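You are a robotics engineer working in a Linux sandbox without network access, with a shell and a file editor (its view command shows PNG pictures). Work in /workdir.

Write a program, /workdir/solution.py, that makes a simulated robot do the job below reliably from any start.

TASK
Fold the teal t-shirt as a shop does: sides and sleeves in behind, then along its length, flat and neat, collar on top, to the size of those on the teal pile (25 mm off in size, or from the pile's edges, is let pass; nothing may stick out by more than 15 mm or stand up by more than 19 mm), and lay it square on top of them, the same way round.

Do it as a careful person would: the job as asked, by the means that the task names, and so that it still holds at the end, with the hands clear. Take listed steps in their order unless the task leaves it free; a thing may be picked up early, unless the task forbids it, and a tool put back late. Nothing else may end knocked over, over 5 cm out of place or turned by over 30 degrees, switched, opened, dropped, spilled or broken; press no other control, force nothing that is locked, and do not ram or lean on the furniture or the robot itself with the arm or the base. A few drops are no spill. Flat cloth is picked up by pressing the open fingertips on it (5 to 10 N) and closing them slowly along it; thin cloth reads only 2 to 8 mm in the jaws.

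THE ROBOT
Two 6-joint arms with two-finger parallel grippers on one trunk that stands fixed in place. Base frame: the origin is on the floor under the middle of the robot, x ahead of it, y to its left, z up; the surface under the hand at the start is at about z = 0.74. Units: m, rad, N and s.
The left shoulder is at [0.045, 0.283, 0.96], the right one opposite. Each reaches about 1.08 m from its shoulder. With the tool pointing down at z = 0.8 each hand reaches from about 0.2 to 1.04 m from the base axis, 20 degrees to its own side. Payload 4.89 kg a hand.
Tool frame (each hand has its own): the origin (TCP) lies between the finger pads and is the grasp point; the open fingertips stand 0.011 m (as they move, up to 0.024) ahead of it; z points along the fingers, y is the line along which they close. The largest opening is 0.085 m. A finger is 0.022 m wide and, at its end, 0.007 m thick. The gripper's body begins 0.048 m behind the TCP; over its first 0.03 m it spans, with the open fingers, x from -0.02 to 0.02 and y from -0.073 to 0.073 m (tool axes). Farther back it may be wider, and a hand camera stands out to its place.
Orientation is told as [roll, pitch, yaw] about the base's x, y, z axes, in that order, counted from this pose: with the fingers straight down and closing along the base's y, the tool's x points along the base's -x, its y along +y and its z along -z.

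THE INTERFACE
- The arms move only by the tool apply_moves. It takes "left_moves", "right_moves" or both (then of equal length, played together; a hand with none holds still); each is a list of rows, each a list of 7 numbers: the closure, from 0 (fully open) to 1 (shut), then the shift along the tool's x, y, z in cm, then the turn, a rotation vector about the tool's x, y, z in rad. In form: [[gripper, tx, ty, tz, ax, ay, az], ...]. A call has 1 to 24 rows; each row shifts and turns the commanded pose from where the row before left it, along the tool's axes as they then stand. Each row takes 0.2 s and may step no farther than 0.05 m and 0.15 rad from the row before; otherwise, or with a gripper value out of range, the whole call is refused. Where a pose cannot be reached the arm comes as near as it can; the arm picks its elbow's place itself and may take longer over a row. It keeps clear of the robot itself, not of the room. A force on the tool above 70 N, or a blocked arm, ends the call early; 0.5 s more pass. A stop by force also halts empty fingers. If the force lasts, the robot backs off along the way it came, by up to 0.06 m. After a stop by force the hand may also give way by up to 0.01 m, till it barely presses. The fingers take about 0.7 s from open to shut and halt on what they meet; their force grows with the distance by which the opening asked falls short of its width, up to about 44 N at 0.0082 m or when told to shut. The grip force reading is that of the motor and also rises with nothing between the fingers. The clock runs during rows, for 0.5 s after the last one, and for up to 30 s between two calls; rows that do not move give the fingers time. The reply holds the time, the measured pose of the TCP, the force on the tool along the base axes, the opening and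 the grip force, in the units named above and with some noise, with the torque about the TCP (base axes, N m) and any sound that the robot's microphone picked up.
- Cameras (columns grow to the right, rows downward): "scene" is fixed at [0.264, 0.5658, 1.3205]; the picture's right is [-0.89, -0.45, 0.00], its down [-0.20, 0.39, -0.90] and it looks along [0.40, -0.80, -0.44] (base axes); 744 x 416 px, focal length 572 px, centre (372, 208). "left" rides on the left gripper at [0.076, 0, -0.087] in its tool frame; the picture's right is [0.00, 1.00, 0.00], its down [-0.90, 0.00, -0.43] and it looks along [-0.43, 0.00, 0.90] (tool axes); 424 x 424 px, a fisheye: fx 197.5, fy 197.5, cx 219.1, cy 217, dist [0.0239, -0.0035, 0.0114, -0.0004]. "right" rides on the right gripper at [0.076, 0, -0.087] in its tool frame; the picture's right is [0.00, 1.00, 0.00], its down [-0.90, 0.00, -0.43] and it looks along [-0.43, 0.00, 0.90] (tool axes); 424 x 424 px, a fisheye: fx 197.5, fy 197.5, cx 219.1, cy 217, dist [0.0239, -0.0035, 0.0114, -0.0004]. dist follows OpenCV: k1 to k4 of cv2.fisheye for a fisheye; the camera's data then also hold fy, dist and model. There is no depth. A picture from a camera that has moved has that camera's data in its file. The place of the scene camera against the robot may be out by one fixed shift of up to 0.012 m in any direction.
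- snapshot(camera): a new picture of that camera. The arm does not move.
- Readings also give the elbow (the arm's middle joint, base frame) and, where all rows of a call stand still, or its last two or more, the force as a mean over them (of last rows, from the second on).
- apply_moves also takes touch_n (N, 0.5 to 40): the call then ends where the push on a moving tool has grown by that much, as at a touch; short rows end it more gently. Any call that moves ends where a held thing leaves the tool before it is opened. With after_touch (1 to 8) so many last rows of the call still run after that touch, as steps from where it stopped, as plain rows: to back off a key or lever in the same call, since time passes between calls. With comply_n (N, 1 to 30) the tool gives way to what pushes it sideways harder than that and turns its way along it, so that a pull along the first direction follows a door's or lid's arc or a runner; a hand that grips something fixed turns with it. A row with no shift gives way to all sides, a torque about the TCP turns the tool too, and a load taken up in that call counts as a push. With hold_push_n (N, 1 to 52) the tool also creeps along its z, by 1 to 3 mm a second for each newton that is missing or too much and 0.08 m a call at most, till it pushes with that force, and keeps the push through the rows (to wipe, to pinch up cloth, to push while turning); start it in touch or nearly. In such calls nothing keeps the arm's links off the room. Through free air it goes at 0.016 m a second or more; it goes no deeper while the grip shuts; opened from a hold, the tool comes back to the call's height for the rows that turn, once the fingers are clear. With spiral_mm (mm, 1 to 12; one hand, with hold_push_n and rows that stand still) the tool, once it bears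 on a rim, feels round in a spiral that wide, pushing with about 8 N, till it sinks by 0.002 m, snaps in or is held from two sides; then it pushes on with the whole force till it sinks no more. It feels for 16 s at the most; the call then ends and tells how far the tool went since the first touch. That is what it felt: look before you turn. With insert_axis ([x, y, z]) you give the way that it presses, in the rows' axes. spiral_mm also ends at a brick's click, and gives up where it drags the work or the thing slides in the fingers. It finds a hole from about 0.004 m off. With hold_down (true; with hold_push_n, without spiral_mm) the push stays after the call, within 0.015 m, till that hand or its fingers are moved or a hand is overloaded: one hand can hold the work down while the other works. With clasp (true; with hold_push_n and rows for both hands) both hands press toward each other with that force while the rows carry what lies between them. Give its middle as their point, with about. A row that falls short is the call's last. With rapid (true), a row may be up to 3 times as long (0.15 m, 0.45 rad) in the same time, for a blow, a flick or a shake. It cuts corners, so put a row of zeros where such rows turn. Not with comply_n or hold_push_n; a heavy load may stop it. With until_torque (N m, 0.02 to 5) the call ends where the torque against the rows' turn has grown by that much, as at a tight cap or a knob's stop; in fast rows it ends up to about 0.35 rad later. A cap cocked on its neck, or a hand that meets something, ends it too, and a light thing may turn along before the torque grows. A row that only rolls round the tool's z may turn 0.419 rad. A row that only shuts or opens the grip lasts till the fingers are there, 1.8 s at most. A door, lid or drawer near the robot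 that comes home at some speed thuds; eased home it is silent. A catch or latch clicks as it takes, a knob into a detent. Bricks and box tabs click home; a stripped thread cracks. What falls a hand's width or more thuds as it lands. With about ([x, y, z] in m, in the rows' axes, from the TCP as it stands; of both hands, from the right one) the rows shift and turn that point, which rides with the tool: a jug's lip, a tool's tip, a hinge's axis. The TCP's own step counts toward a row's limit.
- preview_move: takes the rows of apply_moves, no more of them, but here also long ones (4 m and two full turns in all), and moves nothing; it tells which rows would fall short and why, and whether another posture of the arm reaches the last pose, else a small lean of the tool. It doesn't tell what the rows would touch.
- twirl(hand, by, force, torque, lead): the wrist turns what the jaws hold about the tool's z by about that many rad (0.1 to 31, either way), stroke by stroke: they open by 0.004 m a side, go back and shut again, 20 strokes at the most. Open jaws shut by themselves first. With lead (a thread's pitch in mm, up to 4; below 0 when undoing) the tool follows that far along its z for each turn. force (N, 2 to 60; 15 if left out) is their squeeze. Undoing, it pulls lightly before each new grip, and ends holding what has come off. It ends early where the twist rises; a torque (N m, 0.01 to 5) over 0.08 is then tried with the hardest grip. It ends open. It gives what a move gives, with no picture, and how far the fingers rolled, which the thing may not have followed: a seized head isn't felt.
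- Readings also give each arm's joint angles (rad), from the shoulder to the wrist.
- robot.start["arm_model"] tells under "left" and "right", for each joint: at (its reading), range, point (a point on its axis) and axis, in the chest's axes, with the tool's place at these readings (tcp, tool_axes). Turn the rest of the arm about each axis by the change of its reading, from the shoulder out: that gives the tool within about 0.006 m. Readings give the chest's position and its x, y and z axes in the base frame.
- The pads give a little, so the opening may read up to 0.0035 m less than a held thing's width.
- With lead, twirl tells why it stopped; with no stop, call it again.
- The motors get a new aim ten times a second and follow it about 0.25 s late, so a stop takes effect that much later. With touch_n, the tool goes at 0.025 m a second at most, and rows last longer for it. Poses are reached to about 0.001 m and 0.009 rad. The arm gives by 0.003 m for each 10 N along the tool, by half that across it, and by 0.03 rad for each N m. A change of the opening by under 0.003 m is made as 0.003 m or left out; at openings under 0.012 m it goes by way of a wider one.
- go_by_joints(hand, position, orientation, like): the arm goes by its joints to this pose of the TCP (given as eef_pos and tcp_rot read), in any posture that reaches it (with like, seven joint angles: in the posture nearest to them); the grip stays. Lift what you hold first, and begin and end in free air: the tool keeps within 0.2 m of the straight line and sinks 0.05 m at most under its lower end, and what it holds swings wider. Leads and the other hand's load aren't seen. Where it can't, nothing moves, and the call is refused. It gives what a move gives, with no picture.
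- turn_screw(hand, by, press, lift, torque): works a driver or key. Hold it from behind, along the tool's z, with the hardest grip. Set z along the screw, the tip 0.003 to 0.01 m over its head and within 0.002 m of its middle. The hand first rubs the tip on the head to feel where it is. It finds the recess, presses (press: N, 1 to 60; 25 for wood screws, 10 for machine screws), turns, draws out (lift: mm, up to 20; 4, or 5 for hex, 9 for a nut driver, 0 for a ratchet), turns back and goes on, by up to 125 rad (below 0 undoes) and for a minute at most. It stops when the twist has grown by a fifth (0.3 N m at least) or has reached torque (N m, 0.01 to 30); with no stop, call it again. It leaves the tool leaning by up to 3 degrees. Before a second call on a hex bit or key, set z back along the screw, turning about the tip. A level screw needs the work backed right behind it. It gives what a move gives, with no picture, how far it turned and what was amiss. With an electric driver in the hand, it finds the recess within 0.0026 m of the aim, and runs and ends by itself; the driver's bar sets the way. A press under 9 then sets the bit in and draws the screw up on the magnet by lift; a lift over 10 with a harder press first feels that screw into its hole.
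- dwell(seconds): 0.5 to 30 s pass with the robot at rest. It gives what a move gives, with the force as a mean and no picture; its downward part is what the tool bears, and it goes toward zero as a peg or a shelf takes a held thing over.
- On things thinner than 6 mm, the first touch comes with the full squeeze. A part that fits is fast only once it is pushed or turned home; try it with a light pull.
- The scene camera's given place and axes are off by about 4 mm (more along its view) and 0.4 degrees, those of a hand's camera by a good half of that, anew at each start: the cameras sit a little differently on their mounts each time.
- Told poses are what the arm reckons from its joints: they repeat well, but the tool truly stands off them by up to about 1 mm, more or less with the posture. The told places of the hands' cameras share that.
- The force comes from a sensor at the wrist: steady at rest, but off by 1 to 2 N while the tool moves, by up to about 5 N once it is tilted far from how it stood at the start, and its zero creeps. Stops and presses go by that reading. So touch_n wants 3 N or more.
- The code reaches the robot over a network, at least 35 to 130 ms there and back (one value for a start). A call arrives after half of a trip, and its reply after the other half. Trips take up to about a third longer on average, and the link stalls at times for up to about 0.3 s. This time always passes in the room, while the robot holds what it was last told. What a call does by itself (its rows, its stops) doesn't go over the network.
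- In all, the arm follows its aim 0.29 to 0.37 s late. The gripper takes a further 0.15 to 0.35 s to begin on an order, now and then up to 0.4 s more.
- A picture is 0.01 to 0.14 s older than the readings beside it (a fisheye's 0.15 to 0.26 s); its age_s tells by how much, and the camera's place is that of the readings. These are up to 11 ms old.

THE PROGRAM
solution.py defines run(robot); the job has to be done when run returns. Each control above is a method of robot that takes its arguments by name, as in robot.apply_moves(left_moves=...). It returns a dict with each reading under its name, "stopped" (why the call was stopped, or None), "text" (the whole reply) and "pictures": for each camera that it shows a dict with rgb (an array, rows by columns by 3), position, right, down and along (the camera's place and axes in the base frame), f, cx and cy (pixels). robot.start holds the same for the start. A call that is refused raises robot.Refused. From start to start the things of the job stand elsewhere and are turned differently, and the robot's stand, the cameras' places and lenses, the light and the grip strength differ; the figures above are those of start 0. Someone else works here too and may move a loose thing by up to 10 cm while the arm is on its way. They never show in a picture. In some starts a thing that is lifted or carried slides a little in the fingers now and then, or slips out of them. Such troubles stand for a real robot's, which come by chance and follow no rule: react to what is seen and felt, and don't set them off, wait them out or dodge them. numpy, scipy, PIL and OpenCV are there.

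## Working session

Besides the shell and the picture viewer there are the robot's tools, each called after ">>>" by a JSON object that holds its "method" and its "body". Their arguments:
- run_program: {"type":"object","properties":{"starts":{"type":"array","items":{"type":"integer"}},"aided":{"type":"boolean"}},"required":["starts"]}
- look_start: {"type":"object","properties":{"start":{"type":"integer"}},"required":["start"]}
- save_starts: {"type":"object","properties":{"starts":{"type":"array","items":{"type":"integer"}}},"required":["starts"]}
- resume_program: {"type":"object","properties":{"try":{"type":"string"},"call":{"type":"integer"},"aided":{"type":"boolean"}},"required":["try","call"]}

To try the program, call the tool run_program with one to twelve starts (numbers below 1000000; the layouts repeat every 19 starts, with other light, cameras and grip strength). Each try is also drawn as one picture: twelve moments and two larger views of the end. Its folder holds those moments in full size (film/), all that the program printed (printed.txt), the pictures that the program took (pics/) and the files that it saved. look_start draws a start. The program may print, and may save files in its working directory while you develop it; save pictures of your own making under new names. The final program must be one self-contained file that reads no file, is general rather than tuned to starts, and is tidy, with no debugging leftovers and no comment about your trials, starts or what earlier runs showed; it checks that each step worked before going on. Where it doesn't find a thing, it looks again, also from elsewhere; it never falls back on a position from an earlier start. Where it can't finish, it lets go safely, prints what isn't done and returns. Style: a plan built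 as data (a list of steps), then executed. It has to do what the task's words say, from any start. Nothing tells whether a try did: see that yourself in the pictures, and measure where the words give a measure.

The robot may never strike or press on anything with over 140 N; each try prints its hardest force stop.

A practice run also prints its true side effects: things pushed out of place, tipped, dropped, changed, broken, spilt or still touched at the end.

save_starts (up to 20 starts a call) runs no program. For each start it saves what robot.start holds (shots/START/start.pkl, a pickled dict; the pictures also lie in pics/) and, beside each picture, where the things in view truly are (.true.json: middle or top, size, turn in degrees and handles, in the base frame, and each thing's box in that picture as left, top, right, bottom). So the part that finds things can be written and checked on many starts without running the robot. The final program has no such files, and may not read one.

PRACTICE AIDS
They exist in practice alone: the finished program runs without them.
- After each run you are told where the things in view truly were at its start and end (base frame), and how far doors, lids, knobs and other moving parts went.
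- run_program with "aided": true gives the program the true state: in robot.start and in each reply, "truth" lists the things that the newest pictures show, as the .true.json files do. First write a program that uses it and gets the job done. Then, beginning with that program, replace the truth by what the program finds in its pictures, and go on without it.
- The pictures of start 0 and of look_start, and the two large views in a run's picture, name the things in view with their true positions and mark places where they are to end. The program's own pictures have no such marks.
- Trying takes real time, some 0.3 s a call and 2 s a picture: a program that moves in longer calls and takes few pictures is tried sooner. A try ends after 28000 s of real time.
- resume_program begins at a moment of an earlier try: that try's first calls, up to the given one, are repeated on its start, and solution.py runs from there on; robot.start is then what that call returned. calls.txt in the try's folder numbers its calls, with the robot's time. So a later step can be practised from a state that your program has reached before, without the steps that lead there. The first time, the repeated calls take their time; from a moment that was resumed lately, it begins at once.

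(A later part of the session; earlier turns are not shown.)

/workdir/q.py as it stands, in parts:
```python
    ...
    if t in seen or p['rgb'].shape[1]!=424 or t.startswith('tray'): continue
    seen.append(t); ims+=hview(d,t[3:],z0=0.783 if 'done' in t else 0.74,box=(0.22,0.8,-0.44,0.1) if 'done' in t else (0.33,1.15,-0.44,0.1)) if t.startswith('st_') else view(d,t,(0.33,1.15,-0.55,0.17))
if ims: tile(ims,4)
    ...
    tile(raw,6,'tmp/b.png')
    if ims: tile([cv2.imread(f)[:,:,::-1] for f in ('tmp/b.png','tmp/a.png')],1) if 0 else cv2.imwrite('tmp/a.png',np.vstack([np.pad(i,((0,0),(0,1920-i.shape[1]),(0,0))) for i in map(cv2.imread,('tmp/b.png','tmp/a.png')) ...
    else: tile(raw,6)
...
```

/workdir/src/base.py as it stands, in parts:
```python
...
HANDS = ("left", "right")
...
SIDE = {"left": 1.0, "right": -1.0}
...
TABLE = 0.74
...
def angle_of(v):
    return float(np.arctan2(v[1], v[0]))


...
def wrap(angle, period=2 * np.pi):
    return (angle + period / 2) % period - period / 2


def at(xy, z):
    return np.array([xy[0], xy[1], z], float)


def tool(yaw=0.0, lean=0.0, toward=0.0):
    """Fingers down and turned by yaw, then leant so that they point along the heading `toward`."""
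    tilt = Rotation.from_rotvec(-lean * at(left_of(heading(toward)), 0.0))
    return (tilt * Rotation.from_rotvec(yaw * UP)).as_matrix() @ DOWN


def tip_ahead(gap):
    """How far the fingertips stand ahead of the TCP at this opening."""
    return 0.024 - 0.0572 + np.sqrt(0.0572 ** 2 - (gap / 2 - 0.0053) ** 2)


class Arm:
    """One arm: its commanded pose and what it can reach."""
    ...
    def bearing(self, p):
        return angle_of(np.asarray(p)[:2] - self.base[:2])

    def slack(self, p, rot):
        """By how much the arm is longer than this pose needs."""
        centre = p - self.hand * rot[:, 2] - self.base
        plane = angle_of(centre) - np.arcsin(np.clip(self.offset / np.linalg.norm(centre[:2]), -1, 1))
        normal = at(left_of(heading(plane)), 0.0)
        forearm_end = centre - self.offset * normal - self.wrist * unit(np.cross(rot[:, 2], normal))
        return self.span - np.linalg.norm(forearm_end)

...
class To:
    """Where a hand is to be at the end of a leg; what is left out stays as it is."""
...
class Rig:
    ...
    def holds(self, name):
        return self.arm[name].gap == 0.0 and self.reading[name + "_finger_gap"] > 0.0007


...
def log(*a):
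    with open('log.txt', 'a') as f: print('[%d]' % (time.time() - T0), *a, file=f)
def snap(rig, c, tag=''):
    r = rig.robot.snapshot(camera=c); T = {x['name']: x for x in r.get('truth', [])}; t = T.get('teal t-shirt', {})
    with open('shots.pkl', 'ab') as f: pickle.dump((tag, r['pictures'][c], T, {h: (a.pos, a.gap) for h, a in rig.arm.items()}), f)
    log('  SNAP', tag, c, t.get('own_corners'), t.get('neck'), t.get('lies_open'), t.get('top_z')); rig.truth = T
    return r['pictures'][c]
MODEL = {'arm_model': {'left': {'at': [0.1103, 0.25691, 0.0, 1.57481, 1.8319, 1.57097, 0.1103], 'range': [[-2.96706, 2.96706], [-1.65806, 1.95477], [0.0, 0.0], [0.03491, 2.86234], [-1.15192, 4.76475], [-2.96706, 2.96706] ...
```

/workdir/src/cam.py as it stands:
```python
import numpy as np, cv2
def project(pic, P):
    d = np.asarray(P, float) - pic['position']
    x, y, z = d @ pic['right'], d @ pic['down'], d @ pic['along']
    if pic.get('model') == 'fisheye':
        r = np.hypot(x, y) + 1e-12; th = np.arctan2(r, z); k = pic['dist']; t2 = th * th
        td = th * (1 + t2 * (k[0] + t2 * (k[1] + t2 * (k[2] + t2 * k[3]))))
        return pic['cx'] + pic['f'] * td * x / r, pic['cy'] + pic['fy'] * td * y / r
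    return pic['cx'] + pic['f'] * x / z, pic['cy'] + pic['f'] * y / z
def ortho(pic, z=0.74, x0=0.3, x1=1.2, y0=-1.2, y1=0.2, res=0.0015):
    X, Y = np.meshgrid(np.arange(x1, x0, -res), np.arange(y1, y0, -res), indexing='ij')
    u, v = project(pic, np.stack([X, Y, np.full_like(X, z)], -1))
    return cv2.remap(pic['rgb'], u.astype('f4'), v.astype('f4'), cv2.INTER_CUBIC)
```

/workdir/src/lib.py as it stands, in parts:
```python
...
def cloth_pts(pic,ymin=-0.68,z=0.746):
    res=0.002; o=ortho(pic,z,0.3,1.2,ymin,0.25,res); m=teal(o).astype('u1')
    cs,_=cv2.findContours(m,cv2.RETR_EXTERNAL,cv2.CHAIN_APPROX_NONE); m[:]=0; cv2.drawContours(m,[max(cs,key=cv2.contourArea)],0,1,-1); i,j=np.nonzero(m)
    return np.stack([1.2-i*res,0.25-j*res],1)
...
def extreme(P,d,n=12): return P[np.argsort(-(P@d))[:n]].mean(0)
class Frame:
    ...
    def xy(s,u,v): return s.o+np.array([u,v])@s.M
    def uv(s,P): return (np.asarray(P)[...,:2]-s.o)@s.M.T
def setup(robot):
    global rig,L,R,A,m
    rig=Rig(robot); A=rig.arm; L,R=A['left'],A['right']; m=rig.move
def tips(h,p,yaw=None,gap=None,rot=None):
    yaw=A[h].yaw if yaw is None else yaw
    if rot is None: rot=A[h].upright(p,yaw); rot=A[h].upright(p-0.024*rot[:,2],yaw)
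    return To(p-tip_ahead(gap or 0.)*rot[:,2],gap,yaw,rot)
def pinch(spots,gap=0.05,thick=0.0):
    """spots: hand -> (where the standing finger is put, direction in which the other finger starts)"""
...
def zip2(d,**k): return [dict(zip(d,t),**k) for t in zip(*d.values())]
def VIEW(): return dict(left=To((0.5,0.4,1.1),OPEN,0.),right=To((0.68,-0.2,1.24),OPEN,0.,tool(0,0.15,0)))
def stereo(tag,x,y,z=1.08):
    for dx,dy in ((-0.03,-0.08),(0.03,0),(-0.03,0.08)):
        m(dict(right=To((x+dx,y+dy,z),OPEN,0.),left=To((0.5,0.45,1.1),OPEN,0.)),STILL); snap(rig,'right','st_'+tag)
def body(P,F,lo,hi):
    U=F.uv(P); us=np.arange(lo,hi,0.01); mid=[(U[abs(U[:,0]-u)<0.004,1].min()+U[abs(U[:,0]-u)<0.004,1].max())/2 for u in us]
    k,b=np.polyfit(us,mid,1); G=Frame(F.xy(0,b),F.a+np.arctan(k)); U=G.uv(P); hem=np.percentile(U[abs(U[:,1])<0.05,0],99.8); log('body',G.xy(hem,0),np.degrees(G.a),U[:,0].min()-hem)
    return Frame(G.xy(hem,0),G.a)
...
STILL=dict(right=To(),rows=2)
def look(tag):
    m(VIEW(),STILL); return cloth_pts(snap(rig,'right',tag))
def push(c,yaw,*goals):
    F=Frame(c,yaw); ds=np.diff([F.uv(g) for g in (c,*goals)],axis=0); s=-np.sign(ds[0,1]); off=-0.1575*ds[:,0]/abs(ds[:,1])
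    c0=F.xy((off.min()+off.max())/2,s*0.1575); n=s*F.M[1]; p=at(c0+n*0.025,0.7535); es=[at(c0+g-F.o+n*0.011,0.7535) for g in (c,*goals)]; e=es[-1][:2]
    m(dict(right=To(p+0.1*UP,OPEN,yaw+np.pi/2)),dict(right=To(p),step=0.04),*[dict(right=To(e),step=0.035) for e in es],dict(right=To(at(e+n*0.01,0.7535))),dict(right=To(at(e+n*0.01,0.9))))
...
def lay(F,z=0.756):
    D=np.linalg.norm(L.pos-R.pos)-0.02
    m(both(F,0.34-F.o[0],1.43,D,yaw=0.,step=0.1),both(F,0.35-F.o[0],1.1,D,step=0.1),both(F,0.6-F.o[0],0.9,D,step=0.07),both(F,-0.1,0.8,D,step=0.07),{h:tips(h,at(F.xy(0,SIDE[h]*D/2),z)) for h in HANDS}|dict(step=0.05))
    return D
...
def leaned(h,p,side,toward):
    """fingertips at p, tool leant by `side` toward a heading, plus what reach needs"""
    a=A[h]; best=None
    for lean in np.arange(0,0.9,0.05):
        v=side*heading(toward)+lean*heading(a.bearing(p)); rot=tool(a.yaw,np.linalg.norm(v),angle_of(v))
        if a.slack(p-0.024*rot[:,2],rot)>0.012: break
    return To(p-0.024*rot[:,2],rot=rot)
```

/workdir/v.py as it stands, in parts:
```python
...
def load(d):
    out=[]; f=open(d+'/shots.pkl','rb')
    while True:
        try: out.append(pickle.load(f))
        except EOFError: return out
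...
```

View /workdir/tmp/a.png

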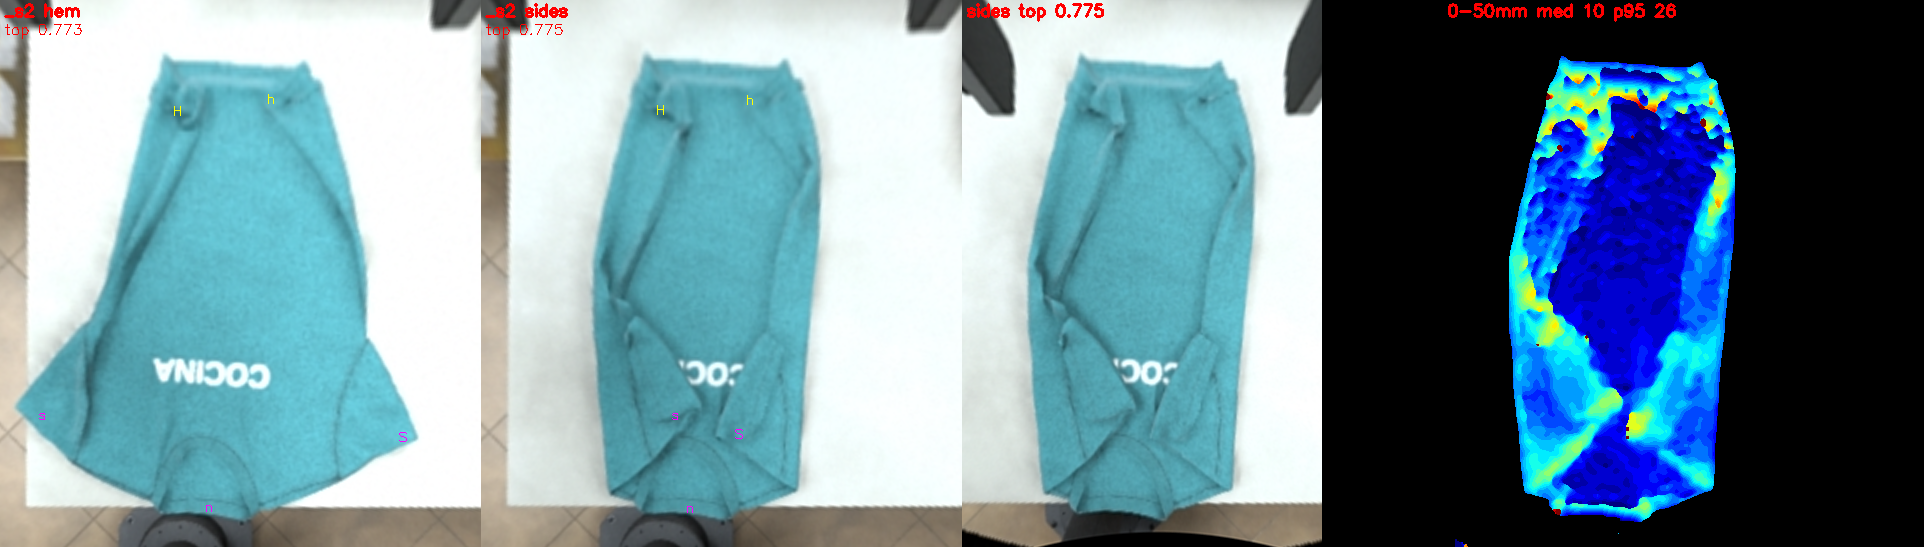

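```bash
cd /workdir; sed -i 's/1920-i.shape/2000-i.shape/' q.py; python3 q.py . 1 | head -24
```

```text
[46]  86.9 rows 19 dt 4.6 ('l', [1.015, 0.048, 0.776], [-0.5, -1.5, -0.1], 0.003) ('r', [1.021, -0.426, 0.778], [0.4, 2.6, 0.5], 0.002)
[46] D 0.462
[79]  90.3 rows 4 dt 2.5 ('r', [1.016, -0.389, 0.815], [0.2, 0.3, -0.1], 0.002)
[104]  93.0 rows 5 dt 1.8 ('r', [1.006, -0.324, 0.842], [-0.2, -0.5, -0.1], 0.002)
[129]  95.6 rows 4 dt 1.7 ('r', [0.997, -0.273, 0.821], [-0.9, -0.6, 0.5], 0.002)
[151]  98.1 rows 4 dt 1.6 ('r', [0.989, -0.230, 0.787], [-0.6, -0.3, 0.8], 0.002)
[177] 101.0 rows 3 dt 2.0 ('r', [0.988, -0.230, 0.786], [-0.2, -0.8, 0.6], 0.024)
[201] 103.9 rows 5 dt 2.0 ('r', [0.889, -0.329, 0.950], [0.5, 0.1, 0.5], 0.024)
[235] 107.3 rows 4 dt 1.6 ('l', [1.010, 0.017, 0.811], [-1.6, 1.0, -0.6], 0.003)
[258] 110.0 rows 5 dt 1.8 ('l', [0.998, -0.042, 0.837], [-1.0, 0.7, -0.6], 0.003)
[280] 112.6 rows 4 dt 1.7 ('l', [0.988, -0.088, 0.817], [-1.3, 0.6, -0.8], 0.003)
[301] 115.1 rows 4 dt 1.6 ('l', [0.981, -0.123, 0.787], [-1.0, 0.7, -0.5], 0.003)   ['left hand out of reach, approached as far as the arm can: row 4 (row 4: joint 3 at its end (1 is at the 
[327] 118.0 rows 3 dt 2.0 ('l', [0.981, -0.123, 0.788], [-0.9, 0.6, -0.6], 0.025)
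[349] 121.0 rows 5 dt 2.1 ('l', [0.881, -0.024, 0.955], [-0.7, 0.7, -0.4], 0.025)
[351] 123.2 rows 7 dt 2.2 ('l', [0.497, 0.407, 1.106], [-0.1, 0.3, 0.2], 0.085) ('r', [0.678, -0.201, 1.239], [0.4, 0.0, 0.4], 0.085)
[353] sleeve left [-0.512     0.279]
[353] sleeve right [-0.555    -0.244]
[353] pinch left [0.541 0.107] 2.220e-16 0.0
[353] pinch right [ 0.498 -0.416] -1.908e-17 0.0
[373] 126.3 rows 8 dt 3.1 ('l', [0.539, 0.117, 0.769], [-0.2, 0.0, 1.0], 0.002) ('r', [0.497, -0.419, 0.768], [0.1, -2.0, 9.7], 0.003)
[445] 133.5 rows 29 dt 7.2 ('l', [0.539, 0.215, 1.005], [-0.2, -0.5, 0.0], 0.02) ('r', [0.496, -0.195, 0.863], [0.7, -0.5, 0.1], 0.020)
[447] 135.4 rows 6 dt 1.9 ('l', [0.498, 0.407, 1.107], [-0.1, 0.2, -0.1], 0.085) ('r', [0.678, -0.200, 1.238], [0.6, -0.1, 0.0], 0.085)
[450] 137.1 rows 4 dt 1.7 ('l', [0.497, 0.458, 1.106], [0.1, -0.3, 0.0], 0.085) ('r', [0.689, -0.271, 1.119], [0.3, -0.2, 0.1], 0.085)
[453] 138.5 rows 3 dt 1.4 ('l', [0.498, 0.457, 1.107], [-0.2, 0.1, -0.1], 0.085) ('r', [0.748, -0.191, 1.119], [0.9, -0.8, 0.0], 0.085)
```

View /workdir/tmp/b.png

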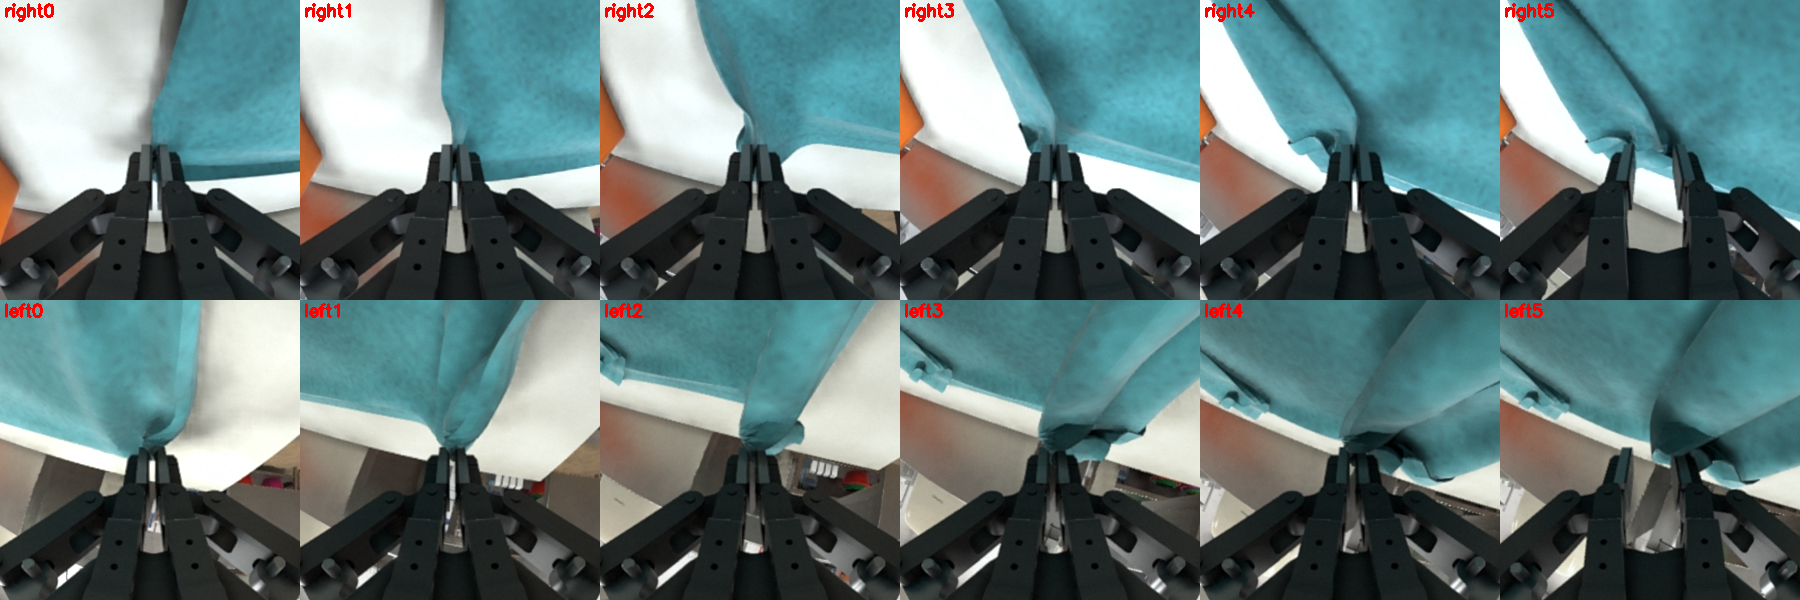

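```bash
cd /workdir; cat src/r1.py; python3 q.py 011_start2 >/dev/null; python3 -c "
import json; j=json.load(open('start0/pics/000_left.json')); print(j)"
```

```text
def run(robot):
    setup(robot); D=np.linalg.norm(L.pos-R.pos)-0.02
    F=Frame((1.03,-0.14),np.radians(4))
    m(both(F,-0.69,1.43,D,yaw=0.,step=0.1),both(F,-0.68,1.1,D,step=0.1),both(F,-0.43,0.9,D,step=0.07),both(F,-0.1,0.8,D,step=0.07),{h:tips(h,at(F.xy(0,SIDE[h]*D/2),0.755)) for h in HANDS}|dict(step=0.05))
    m(dict(left=To(gap=0.04),right=To(gap=0.04)),{h:To(A[h].pos+[-0.02,0,0.12]) for h in HANDS},VIEW())
    P=cloth_pts(snap(rig,'right','flat')); F=body(P,F,-0.36,-0.08); U=F.uv(P); W=0.28; sp={}; goal={}
    for h in HANDS:
        Q=U[(U[:,0]<-0.35)&(P[:,1]<0.12)&(P[:,0]>0.41)]; q=extreme(Q,[0,SIDE[h]],20)-[0,SIDE[h]*0.035]; sp[h]=(F.xy(*q),F.M[1]*SIDE[h]); goal[h]=F.xy(q[0],SIDE[h]*(W+0.012)-q[1]); log('sleeve',h,q)
    pinch(sp)
    al,ar=[low_arc(h,sp[h][0],goal[h],0.065,0.76) for h in HANDS]
    m(dict(left=al[0],right=ar[0],step=0.03),*[dict(left=t,step=0.04) for t in al[1:]],dict(left=To(gap=0.04)),dict(left=To(at(goal['left'],0.9))),dict(left=To(at(sp['left'][0],1.0)+[0,0.1,0])),*[dict(right=t,step=0.04) for t in ar[1:]],dict(right=To(gap=0.04)),dict(right=To(at(goal['right'],0.9))),VIEW())
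    P=cloth_pts(snap(rig,'right','sleeves')); U=F.uv(P)
    for h in HANDS:
        u=-0.06; v=(U[abs(U[:,0]-u)<0.01,1]*SIDE[h]).max()-0.028; sp[h]=(F.xy(u,SIDE[h]*v),F.M[1]*SIDE[h]); goal[h]=F.xy(u,SIDE[h]*(W-0.02+0.012-v)); log('hem',h,v)
    pinch(sp); m(*zip2({h:low_arc(h,sp[h][0],goal[h],0.04,0.755) for h in HANDS},step=0.03)); m(dict(left=To(gap=0.04),right=To(gap=0.04)),{h:To(A[h].pos+[-0.02,0,0.12]) for h in HANDS},VIEW())
    P=cloth_pts(snap(rig,'right','sides')); U=F.uv(P); stereo('sides',0.72,-0.16,1.12)
    u=-0.33; p={h:F.xy(u,SIDE[h]*((U[abs(U[:,0]-u)<0.01,1]*SIDE[h]).max()-0.009)) for h in HANDS}
    m({h:tips(h,at(p[h],0.82),yaw=F.a,gap=0.) for h in HANDS},{h:tips(h,at(p[h],0.742 if h=='right' else 0.744),gap=0.) for h in HANDS}|dict(step=0.03),dict(left=To(),rows=3))
    m({h:tips(h,at(p[h],0.85),gap=0.) for h in HANDS}|dict(step=0.04)); stereo('pressed',0.72,-0.16,1.12)
{'position': [0.554, 0.2221, 1.1146], 'right': [0.0013, 1.0, 0.0008], 'down': [0.9031, -0.0014, 0.4294], 'along': [0.4294, 0.0001, -0.9031], 'f': 197.5, 'cx': 219.1, 'cy': 217.0, 'fy': 197.5, 'dist': [0.0239, -0.0035, 0.0114, -0.0004], 'model': 'fisheye', 'age_s': 0.211}
```

View /workdir/tmp/a.png

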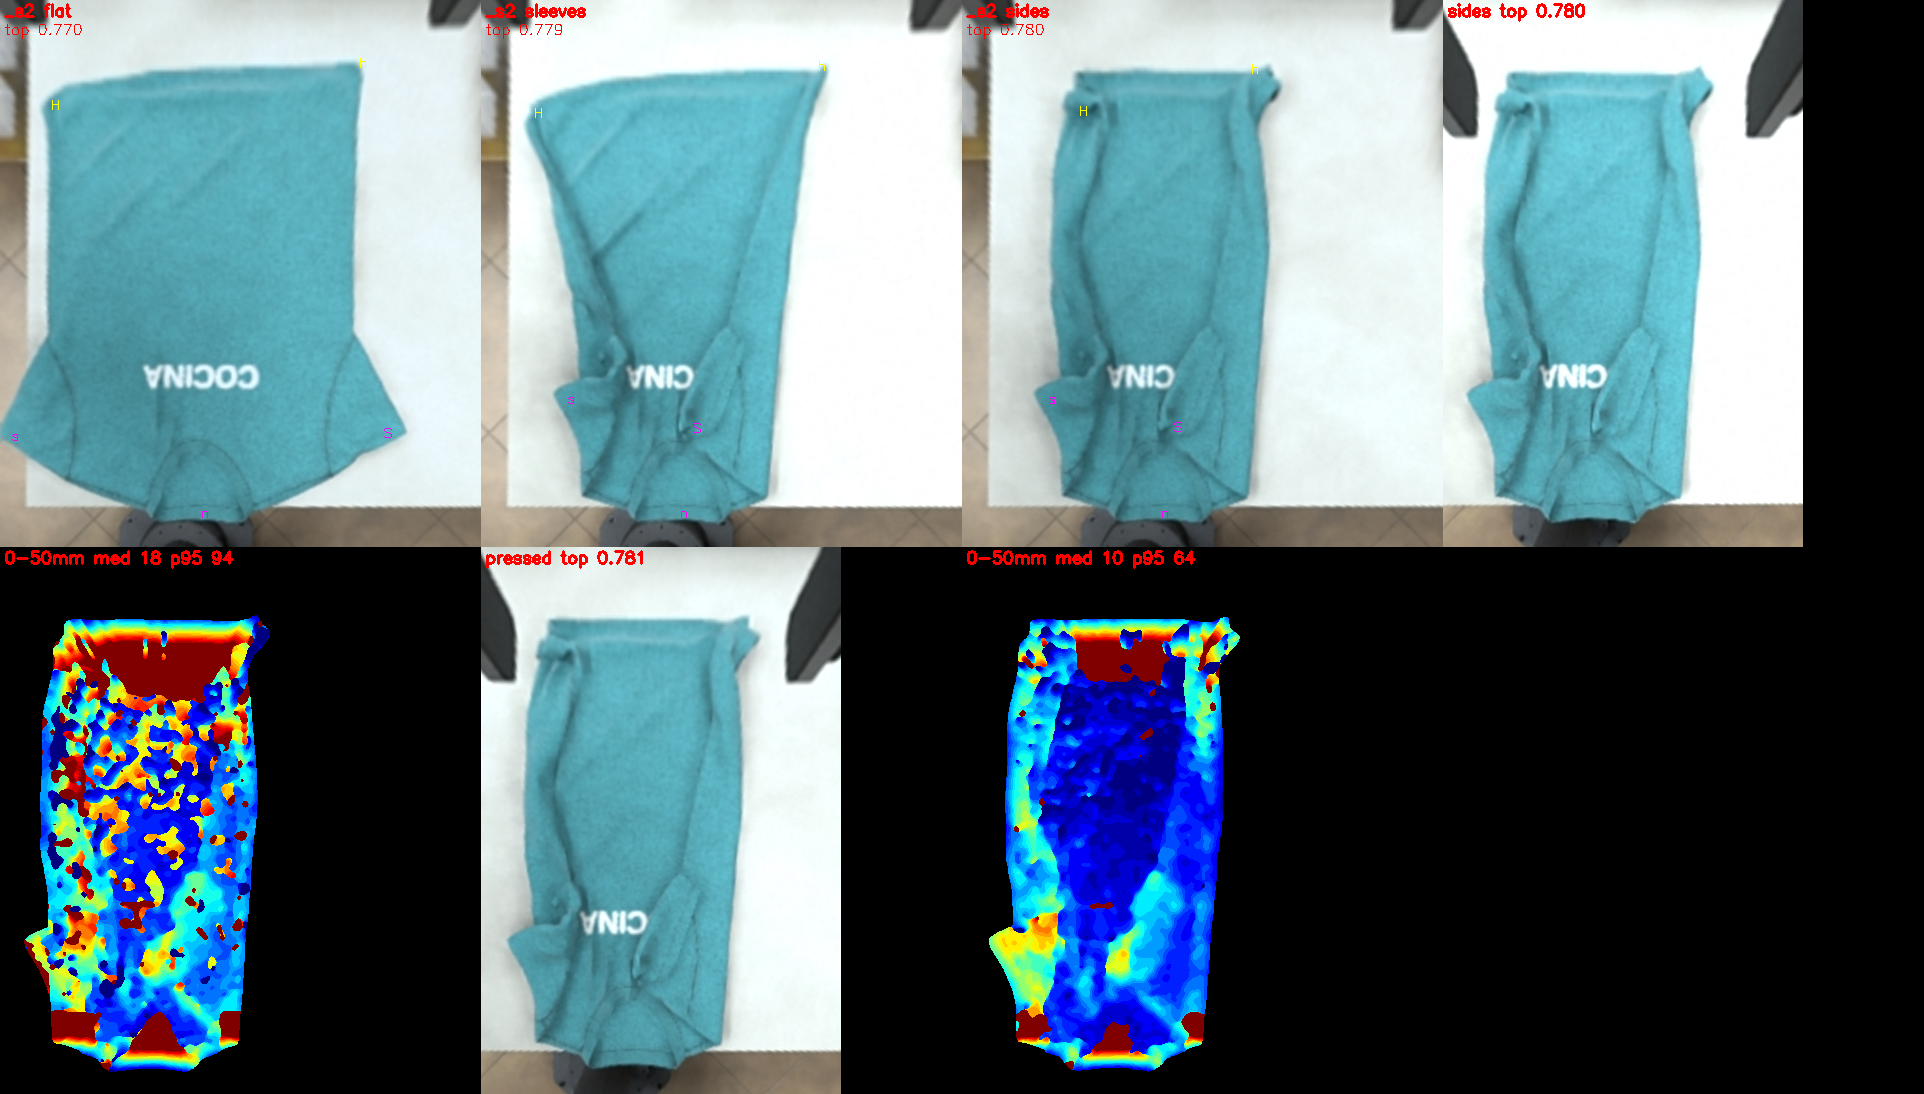

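```bash
cd /workdir; cat >> src/lib.py <<'EOF'
def gpath(h,a,b,top,z=0.757): return [tips(h,at(a+(b-a)*t,z+(TABLE+top-z)*q)) for t,q in ((0.17,0.6),(0.45,1.0),(0.75,0.6),(0.95,0.05),(1,0))]
def letgo(*hs,gap=0.025): return [{h:To(gap=gap) for h in hs},{h:To(A[h].pos+[0,0,0.04]-0.02*A[h].rot[:,2],rot=A[h].rot) for h in hs}|dict(step=0.03)]
EOF
cat > src/r4.py <<'EOF'
def run(robot):
    setup(robot); F=Frame((1.03,-0.22),0.); D=lay(F); W=0.28
    m(*letgo('right'),dict(right=VIEW()['right']),STILL); P=cloth_pts(snap(rig,'right','flat')); F=body(P,F,-0.36,-0.12); U=F.uv(P)
    def sleeve(h):
        Q=U[(U[:,0]<-0.35)]; q=extreme(Q,[0,SIDE[h]],20)-[0,SIDE[h]*0.035]; log('sleeve',h,q)
        return F.xy(*q),F.xy(q[0],SIDE[h]*(W+0.008)-q[1])
    a,b=sleeve('left'); pinch({'right':(a,F.M[1])}); c=(L.pos+0.024*L.rot[:,2])[:2]; q=F.uv(c); log('corner',q)
    m(*zip2(dict(left=gpath('left',c,F.xy(q[0],W-q[1]),0.062),right=gpath('right',a,b,0.09,0.76)),step=0.03)); m(*letgo('left','right'),dict(left=VIEW()['left'],right=To(at(b,0.87))))
    a,b=sleeve('right'); pinch({'right':(a,-F.M[1])}); m(*[dict(right=t,step=0.03) for t in gpath('right',a,b,0.08,0.76)]); m(*letgo('right'),VIEW(),STILL)
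    P=cloth_pts(snap(rig,'right','sleeves'),z=0.755); U=F.uv(P); q=extreme(U,[1,-1],6)+[-0.014,0.025]; log('corner',q); a=F.xy(*q); pinch({'right':(a,-F.M[1])},gap=0.045)
    m(*[dict(right=t,step=0.025) for t in gpath('right',a,F.xy(q[0],-W-q[1]),0.05)]); m(*letgo('right'))
    P=look('sides'); stereo('sides',0.72,-0.19,1.12); F=body(P,F,-0.58,-0.1); U=F.uv(P)
    Lp=0.372; top=U[:,0].min(); sp={}
    for h in HANDS:
        q=extreme(U,[-1,SIDE[h]*1.2],8)+[0.012,-SIDE[h]*0.03]; p=F.xy(*q); p[0]=max(p[0],0.403); sp[h]=(p,F.M[1]*SIDE[h]); log('shoulder',q,p,top)
    if not pinch(sp,gap=0.045,thick=0.002): return
    q={h:F.uv(sp[h][0])+[0,SIDE[h]*0.008] for h in HANDS}; ug=Lp-(np.mean([q[h][0] for h in HANDS])-top)+0.01
    def two(du,z,gap=None,**k): return {h:tips(h,at(F.xy(*(q[h]+[du,0])),z),gap=gap) for h in HANDS}|k
    u=-max(0,F.xy(*(q['left']+[2*ug-0.02,0]))[0]-1.015); log('ug',ug,'back',u)
    m(two(u,0.765,step=0.03),*[two(u+a*ug,TABLE+b*ug,step=0.045) for a,b in [(0.4,0.45),(1,0.88),(1.6,0.42)]],two(u+2*ug-0.02,0.77,step=0.04)); m(*letgo(*HANDS))
    P=look('packet'); stereo('packet',0.85,-0.19,1.05)
EOF
cat src/base.py src/cam.py src/lib.py src/r4.py > solution.py
```

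```text
(no output)
```

>>> {"method": "resume_program", "body": {"try": "007_start2", "call": 30, "aided": true}}

```text
start 2: the program ran to its end; ended at 142 s after 32 calls; force stops 0; side effects: pile tray was pushed out of place; uniform basket was pushed out of place; picture: runs/014_start2/film.png
truly, at the start (base frame, m): teal t-shirt middle [0.535, -0.02, 0.788], its own corners (two of the hem, then the upper outer ends) [[0.543, -0.114, 0.748], [0.516, -0.009, 0.746], [0.665, -0.101, 0.756], [0.475, -0.089, 0.745]], the middle of its top edge [0.568, 0.091, 0.748], 12% lying open; laundry basket middle [0.558, -0.012, 0.782], turned -90.0 degrees
truly, at the end (base frame, m): teal t-shirt middle [0.879, -0.201, 0.753], its own corners (two of the hem, then the upper outer ends) [[1.019, -0.28, 0.76], [0.996, -0.061, 0.765], [1.006, 0.003, 0.756], [0.868, -0.27, 0.745]], the middle of its top edge [0.877, -0.286, 0.761], 36% lying open
truly, parts that move: label roll turns from 0 (shut) to 360 (open) degrees: 0 at the start, 0 to 0 on the way, 0 at the end
```

```bash
cd /workdir; python3 q.py
```

```text
[123] body [ 1.04985013 -0.20113659] -2.740631950022261 -0.6802639174780263
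[123] sleeve left [-0.53736648  0.26828941]
[123] pinch right [0.52592648 0.09254003] -0.04783305111324099 0.0
[146]  93.0 rows 9 dt 2.0 ('r', [0.5259, 0.1149, 0.8082], [0.5, -0.1, -0.1], 0.05) ['right']  ['right hand out of reach, approached as far as the arm can: row 6 (row 6: the arm would meet the other ar[146] corner [-0.02981928  0.21118379]
[175]  95.9 rows 13 dt 2.9 ('l', [1.006, -0.0873, 0.7949], [-0.9, 1.0, -0.6], 0.0032) ('r', [0.5172, -0.1109, 0.8128], [0.2, 0.2, 0.4], 0.0) ['left', 'right']  ['left hand out of reach, approached as [199] sleeve right [-0.53769865 -0.2738266 ]
[199] pinch right [ 0.49967352 -0.44894003] -0.04783305111324122 0.0
[274] corner [-0.02981435 -0.19920935]
[274] pinch right [ 1.01054472 -0.39869252] -0.04783305111324135 0.2
[339] body [ 1.05488403 -0.23075613] -12.8654807529942 -0.6900648800831934
[339] shoulder [-0.5746586   0.20374718] [0.54001886 0.09583118] -0.6900648800831934
[339] shoulder [-0.60700705 -0.17958524] [ 0.42312863 -0.27067509] -0.6900648800831934
[339] pinch left [0.54001886 0.09583118] -0.2245449989917081 0.0
[339] pinch right [ 0.42312863 -0.27067509] -0.22454499899170804 0.0
[357] ug 0.28276794211048406 back -0.05864065389582973
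```

View /workdir/tmp/a.png

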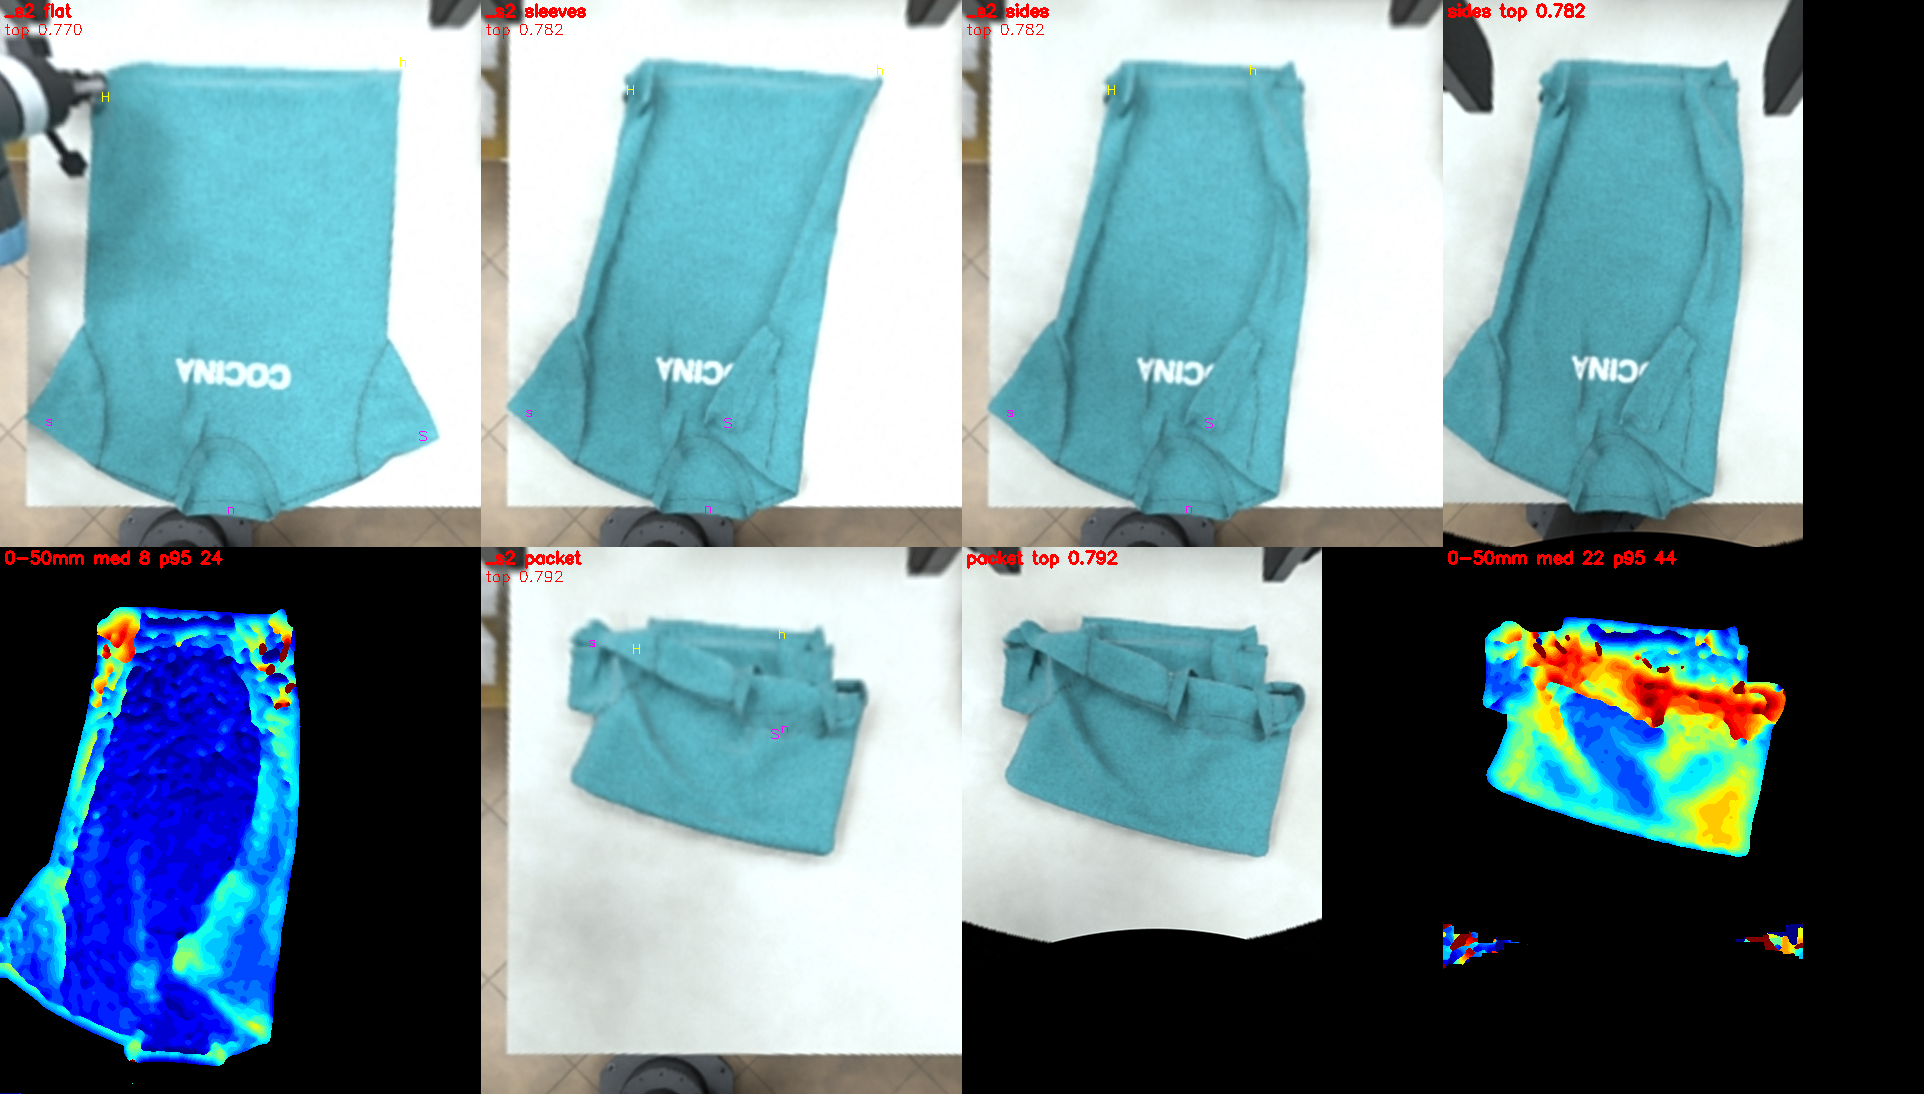

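```bash
cd /workdir
cat >> src/lib.py <<'EOF'
def scoop(spots,gap=0.05,tilt=0.4,thick=0.01):
    legs=[{},{},{},{},{},{}]
    for h,(p,c) in spots.items():
        yaw=-SIDE[h]*np.pi/2+wrap(angle_of(c),np.pi); Rm=tool(yaw,tilt,angle_of(-c)); e=Rm[:,1]*np.sign(Rm[:2,1]@c)
        def place(g,up=0.): return at(p,TABLE+max(thick,(g+0.007)*np.sin(tilt)-0.001)+up)+e*g/2-Rm[:,2]*tip_ahead(g)
        for leg,to in zip(legs,[To(place(gap,0.08),gap,yaw,Rm),To(place(gap,0.015),rot=Rm),To(place(gap),rot=Rm)]+[To(place(g),g,rot=Rm) for g in (gap*0.66,gap*0.33,0.)]): leg[h]=to
    m(*legs); log('scooped',[rig.reading[h+'_finger_gap'] for h in spots],[rig.reading[h+'_force'] for h in spots])
    return all(rig.holds(h) for h in spots)
def sides(F,W=0.276,Wh=0.255):
    P=look('flat'); F=body(P,F,-0.36,-0.1); U=F.uv(P); sp={}; arcs={}
    for h in HANDS:
        Q=U[(U[:,0]<-0.35)]; q=extreme(Q,[0,SIDE[h]],20)-[0,SIDE[h]*0.035]; log('sleeve',h,q); sp[h]=(F.xy(*q),F.M[1]*SIDE[h]); arcs[h]=(sp[h][0],F.xy(q[0]-0.012,SIDE[h]*W-q[1]))
    pinch(sp); al,ar=[gpath(h,*arcs[h],0.08,0.76) for h in HANDS]
    m(dict(left=al[0],right=ar[0],step=0.03),*[dict(left=t,step=0.035) for t in al[1:]]); m(*letgo('left'),dict(left=VIEW()['left']),*[dict(right=t,step=0.035) for t in ar[1:]]); m(*letgo('right'),VIEW(),STILL)
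    P=cloth_pts(snap(rig,'right','sleeves'),z=0.755); U=F.uv(P)
    for h in HANDS:
        s=SIDE[h]; q=extreme(U,[1,s],6)+[-0.014,-s*0.025]; log('corner',q); a=F.xy(*q); pinch({'right':(a,s*F.M[1])},gap=0.045)
        m(*[dict(right=t,step=0.025) for t in gpath('right',a,F.xy(q[0]+0.008,s*Wh-q[1]),0.05)]); m(*letgo('right'))
    return F
EOF
cat > src/r5.py <<'EOF'
def run(robot):
    setup(robot); F=Frame((1.03,-0.225),0.); D=lay(F); m(*letgo(*HANDS)); F=sides(F)
    P=look('sides'); stereo('sides',0.72,-0.19,1.12); F=body(P,F,-0.58,-0.1); U=F.uv(P)
    Lp=0.372; top=U[:,0].min(); sp={}; q={}
    for h in HANDS:
        v=SIDE[h]*0.11; q[h]=np.array([U[abs(U[:,1]-v)<0.004,0].min()+0.026,v]); p=F.xy(*q[h]); p[0]=max(p[0],0.4); sp[h]=(p,-F.M[0]); log('shoulder',q[h],p,top)
    if not scoop(sp,gap=0.04,tilt=0.2,thick=0.003): return
    q={h:F.uv(sp[h][0])+[0,SIDE[h]*0.003] for h in HANDS}; ug=Lp-(np.mean([q[h][0] for h in HANDS])-top)+0.012
    def two(du,z,gap=None,**k): return {h:tips(h,at(F.xy(*(q[h]+[du,0])),z),gap=gap) for h in HANDS}|k
    u=-max(0,F.xy(*(q['left']+[2*ug-0.024,0]))[0]-0.94); log('ug',ug,'back',u)
    m(two(0,0.77,step=0.03),two(u,0.8,step=0.04),*[two(u+a*ug,TABLE+b*ug,step=0.045) for a,b in [(0.4,0.5),(1,0.88),(1.6,0.42)]],two(u+2*ug-0.024,0.775,step=0.04))
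    m(two(u+2*ug-0.024,0.772,gap=0.025),two(u+2*ug+0.005,0.772,gap=0.025,step=0.015),two(u+2*ug,0.84,gap=0.025))
    P=look('packet'); stereo('packet',0.78,-0.19,1.05); U=F.uv(P); uf=np.percentile(U[abs(U[:,1])<0.1,0],0.3); vv=U[U[:,0]<uf+0.08,1]; vc=(vv.min()+vv.max())/2; F=Frame(F.xy(uf,vc),F.a); log('packet',F.o,np.ptp(U,axis=0),np.ptp(vv))
    m(dict(right=To((0.72,-0.75,1.1)))); snap(rig,'right','tray2'); tray=rig.truth['uniform tray']; c=np.array(tray['centre'][:2]); yaw=np.radians(tray['yaw']+90)
    g=np.array([0.5,P[:,1].min()-0.175-0.2*abs(yaw)]); push(c,yaw,g)
    m(dict(right=To((0.6,g[1],1.15),yaw=0.))); snap(rig,'right','tray3'); pile=rig.truth['folded teal t-shirt']; log('pile',pile,rig.truth['uniform tray'],g)
    G=Frame(pile['centre'],np.radians(pile['yaw']+90)); G=Frame(G.xy(-0.186,0),G.a); D=0.2
    if not scoop({h:(F.xy(0.038,SIDE[h]*D/2),-F.M[0]) for h in HANDS},gap=0.05,tilt=0.4,thick=0.012): return
    def two(G,u,z,lean=0.,**k): return {h:leaned(h,at(G.xy(u,SIDE[h]*D/2),z),lean,G.a) for h in HANDS}|k
    m(two(F,0.06,0.82,0.3,step=0.03),two(F,0.2,1.0,step=0.05),two(F,0.2,1.125,step=0.05),two(G,0.41,1.125,step=0.05),two(G,0.33,1.02,0.1,step=0.04),two(G,0.2,0.87,0.3,step=0.04),two(G,0.08,0.82,0.5,step=0.04),two(G,0.03,0.805,0.5,step=0.02))
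    m(dict(left=To(gap=0.035),right=To(gap=0.035)),{h:To(A[h].pos-0.05*A[h].rot[:,2]-0.01*at(G.M[0],0),rot=A[h].rot) for h in HANDS}|dict(step=0.02),{h:To(A[h].pos+[-0.03,0,0.15]) for h in HANDS})
    stereo('done',0.5,g[1],1.1)
EOF
cat src/base.py src/cam.py src/lib.py src/r5.py > solution.py
sed -i 's/box=(0.22,0.8,-0.44,0.1) if/box=(0.22,0.8,-0.82,-0.28) if/' q.py
python3 - <<'EOF'
exec(open('src/base.py').read())
L=Arm('left',MODEL)
for p in [(0.72,-0.43,1.125),(0.72,-0.47,1.125),(0.64,-0.45,1.02),(0.5,-0.45,0.87),(0.34,-0.45,0.8)]:
    p=np.array(p); print(p,[ (round(l,1),round(L.slack(p-0.024*tool(-1.57,l,L.bearing(p))[:,2],tool(-1.57,l,L.bearing(p))),3)) for l in (0,0.4,0.6,0.8,1.0,1.3,1.6)])
EOF
```

```text
[ 0.72  -0.43   1.125] [(0, np.float64(-0.242)), (0.4, np.float64(-0.13)), (0.6, np.float64(-0.079)), (0.8, np.float64(-0.035)), (1.0, np.float64(-0.002)), (1.3, np.float64(0.023)), (1.6, np.float64(0.013))]
[ 0.72  -0.47   1.125] [(0, np.float64(-0.272)), (0.4, np.float64(-0.16)), (0.6, np.float64(-0.109)), (0.8, np.float64(-0.065)), (1.0, np.float64(-0.033)), (1.3, np.float64(-0.009)), (1.6, np.float64(-0.019))]
[ 0.64 -0.45  1.02] [(0, np.float64(-0.175)), (0.4, np.float64(-0.064)), (0.6, np.float64(-0.016)), (0.8, np.float64(0.024)), (1.0, np.float64(0.051)), (1.3, np.float64(0.066)), (1.6, np.float64(0.044))]
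[ 0.5  -0.45  0.87] [(0, np.float64(-0.066)), (0.4, np.float64(0.04)), (0.6, np.float64(0.082)), (0.8, np.float64(0.114)), (1.0, np.float64(0.132)), (1.3, np.float64(0.129)), (1.6, np.float64(0.09))]
[ 0.34 -0.45  0.8 ] [(0, np.float64(0.006)), (0.4, np.float64(0.109)), (0.6, np.float64(0.148)), (0.8, np.float64(0.175)), (1.0, np.float64(0.187)), (1.3, np.float64(0.173)), (1.6, np.float64(0.126))]
```

```bash
cd /workdir; sed -i 's/for lean in np.arange(0,0.9,0.05):/for lean in np.arange(0,1.4,0.05):/' src/lib.py; sed -i 's/g=np.array(\[0.5,/g=np.array([0.48,/; s/two(G,0.41,1.125/two(G,0.395,1.125/' src/r5.py; cat src/base.py src/cam.py src/lib.py src/r5.py > solution.py
```

```text
(no output)
```

>>> {"method": "resume_program", "body": {"try": "007_start2", "call": 30, "aided": true}}

```text
start 2: the program ran to its end; ended at 179 s after 50 calls; force stops 0; side effects: pile tray was pushed out of place; uniform basket was pushed out of place; picture: runs/015_start2/film.png
truly, at the start (base frame, m): teal t-shirt middle [0.535, -0.02, 0.788], its own corners (two of the hem, then the upper outer ends) [[0.543, -0.114, 0.748], [0.516, -0.009, 0.746], [0.665, -0.101, 0.756], [0.475, -0.089, 0.745]], the middle of its top edge [0.568, 0.091, 0.748], 12% lying open; laundry basket middle [0.558, -0.012, 0.782], turned -90.0 degrees
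truly, at the end (base frame, m): teal t-shirt middle [0.505, -0.448, 0.789], its own corners (two of the hem, then the upper outer ends) [[0.678, -0.577, 0.807], [0.613, -0.317, 0.765], [0.494, -0.288, 0.753], [0.467, -0.623, 0.784]], the middle of its top edge [0.63, -0.426, 0.772], 25% lying open; folded teal t-shirt middle [0.543, -0.57, 0.773], turned -98.0 degrees; folded teal t-shirt middle [0.55, -0.578, 0.753], turned -99.0 degrees; uniform tray middle [0.544, -0.578, 0.745], turned -99.0 degrees
truly, parts that move: label roll turns from 0 (shut) to 360 (open) degrees: 0 at the start, 0 to 0 on the way, 0 at the end
```

```bash
cd /workdir; python3 q.py
```

```text
[82] body [ 1.0478263  -0.22018155] -4.451278932716696 -0.6820286894688281
[82] sleeve left [-0.55080576  0.2577157 ]
[82] sleeve right [-0.53660629 -0.2773072 ]
[82] pinch left [0.5186836  0.07950557] -0.07768947330056575 0.0
[82] pinch right [ 0.4913164  -0.45500557] -0.0776894733005653 0.0
[213] corner [-0.07777364  0.19088317]
[213] pinch right [ 0.98510194 -0.02383803] -0.07768947330056547 0.5
[274] corner [-0.02567301 -0.17499431]
[274] pinch right [ 1.00864918 -0.39265552] -0.07768947330056508 0.2
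[344] body [ 1.04401892 -0.22579578] -5.7063705447405395 -0.6821924564116861
[344] shoulder [-0.62215764  0.11      ] [ 0.43588172 -0.05447951] -0.682192456411686
[344] shoulder [-0.62854192 -0.11      ] [ 0.40765439 -0.27275451] -0.682192456411686
[362] scooped [0.0012, 0.002] [[-1.4, 0.4, 4.0], [-0.5, 0.2, 3.0]]
[362] ug 0.3271573231428616 back -0.12337114410565841
[497] packet [ 0.6218017  -0.19798391] [0.34547116 0.33613063] 0.33552960492179673
[516] pile {'name': 'folded teal t-shirt', 'centre': [0.55, -0.578, 0.753], 'size': [0.286, 0.372, 0.02], 'yaw': -99.0, 'tilt': 0, 'foot_top_z': [0.74, 0.766]} {'name': 'uniform tray', 'centre': [0.54[577] scooped [0.0056, 0.0064] [[0.0, -0.2, 4.3], [-1.2, -0.4, 6.6]]
[774] 168.8 rows 36 dt 7.3 ('l', [0.4828, -0.3107, 1.0086], [-2.2, -16.7, -1.4], 0.0036) ('r', [0.4516, -0.5599, 0.9966], [2.8, 17.6, -0.1], 0.006) ['left', 'right']  
[830] 175.3 rows 8 dt 3.4 ('l', [0.4974, 0.4536, 1.1161], [-0.2, 0.2, 0.1], 0.0853) ('r', [0.4697, -0.6528, 1.1021], [0.5, -0.1, 0.2], 0.0853) ['left']  
```

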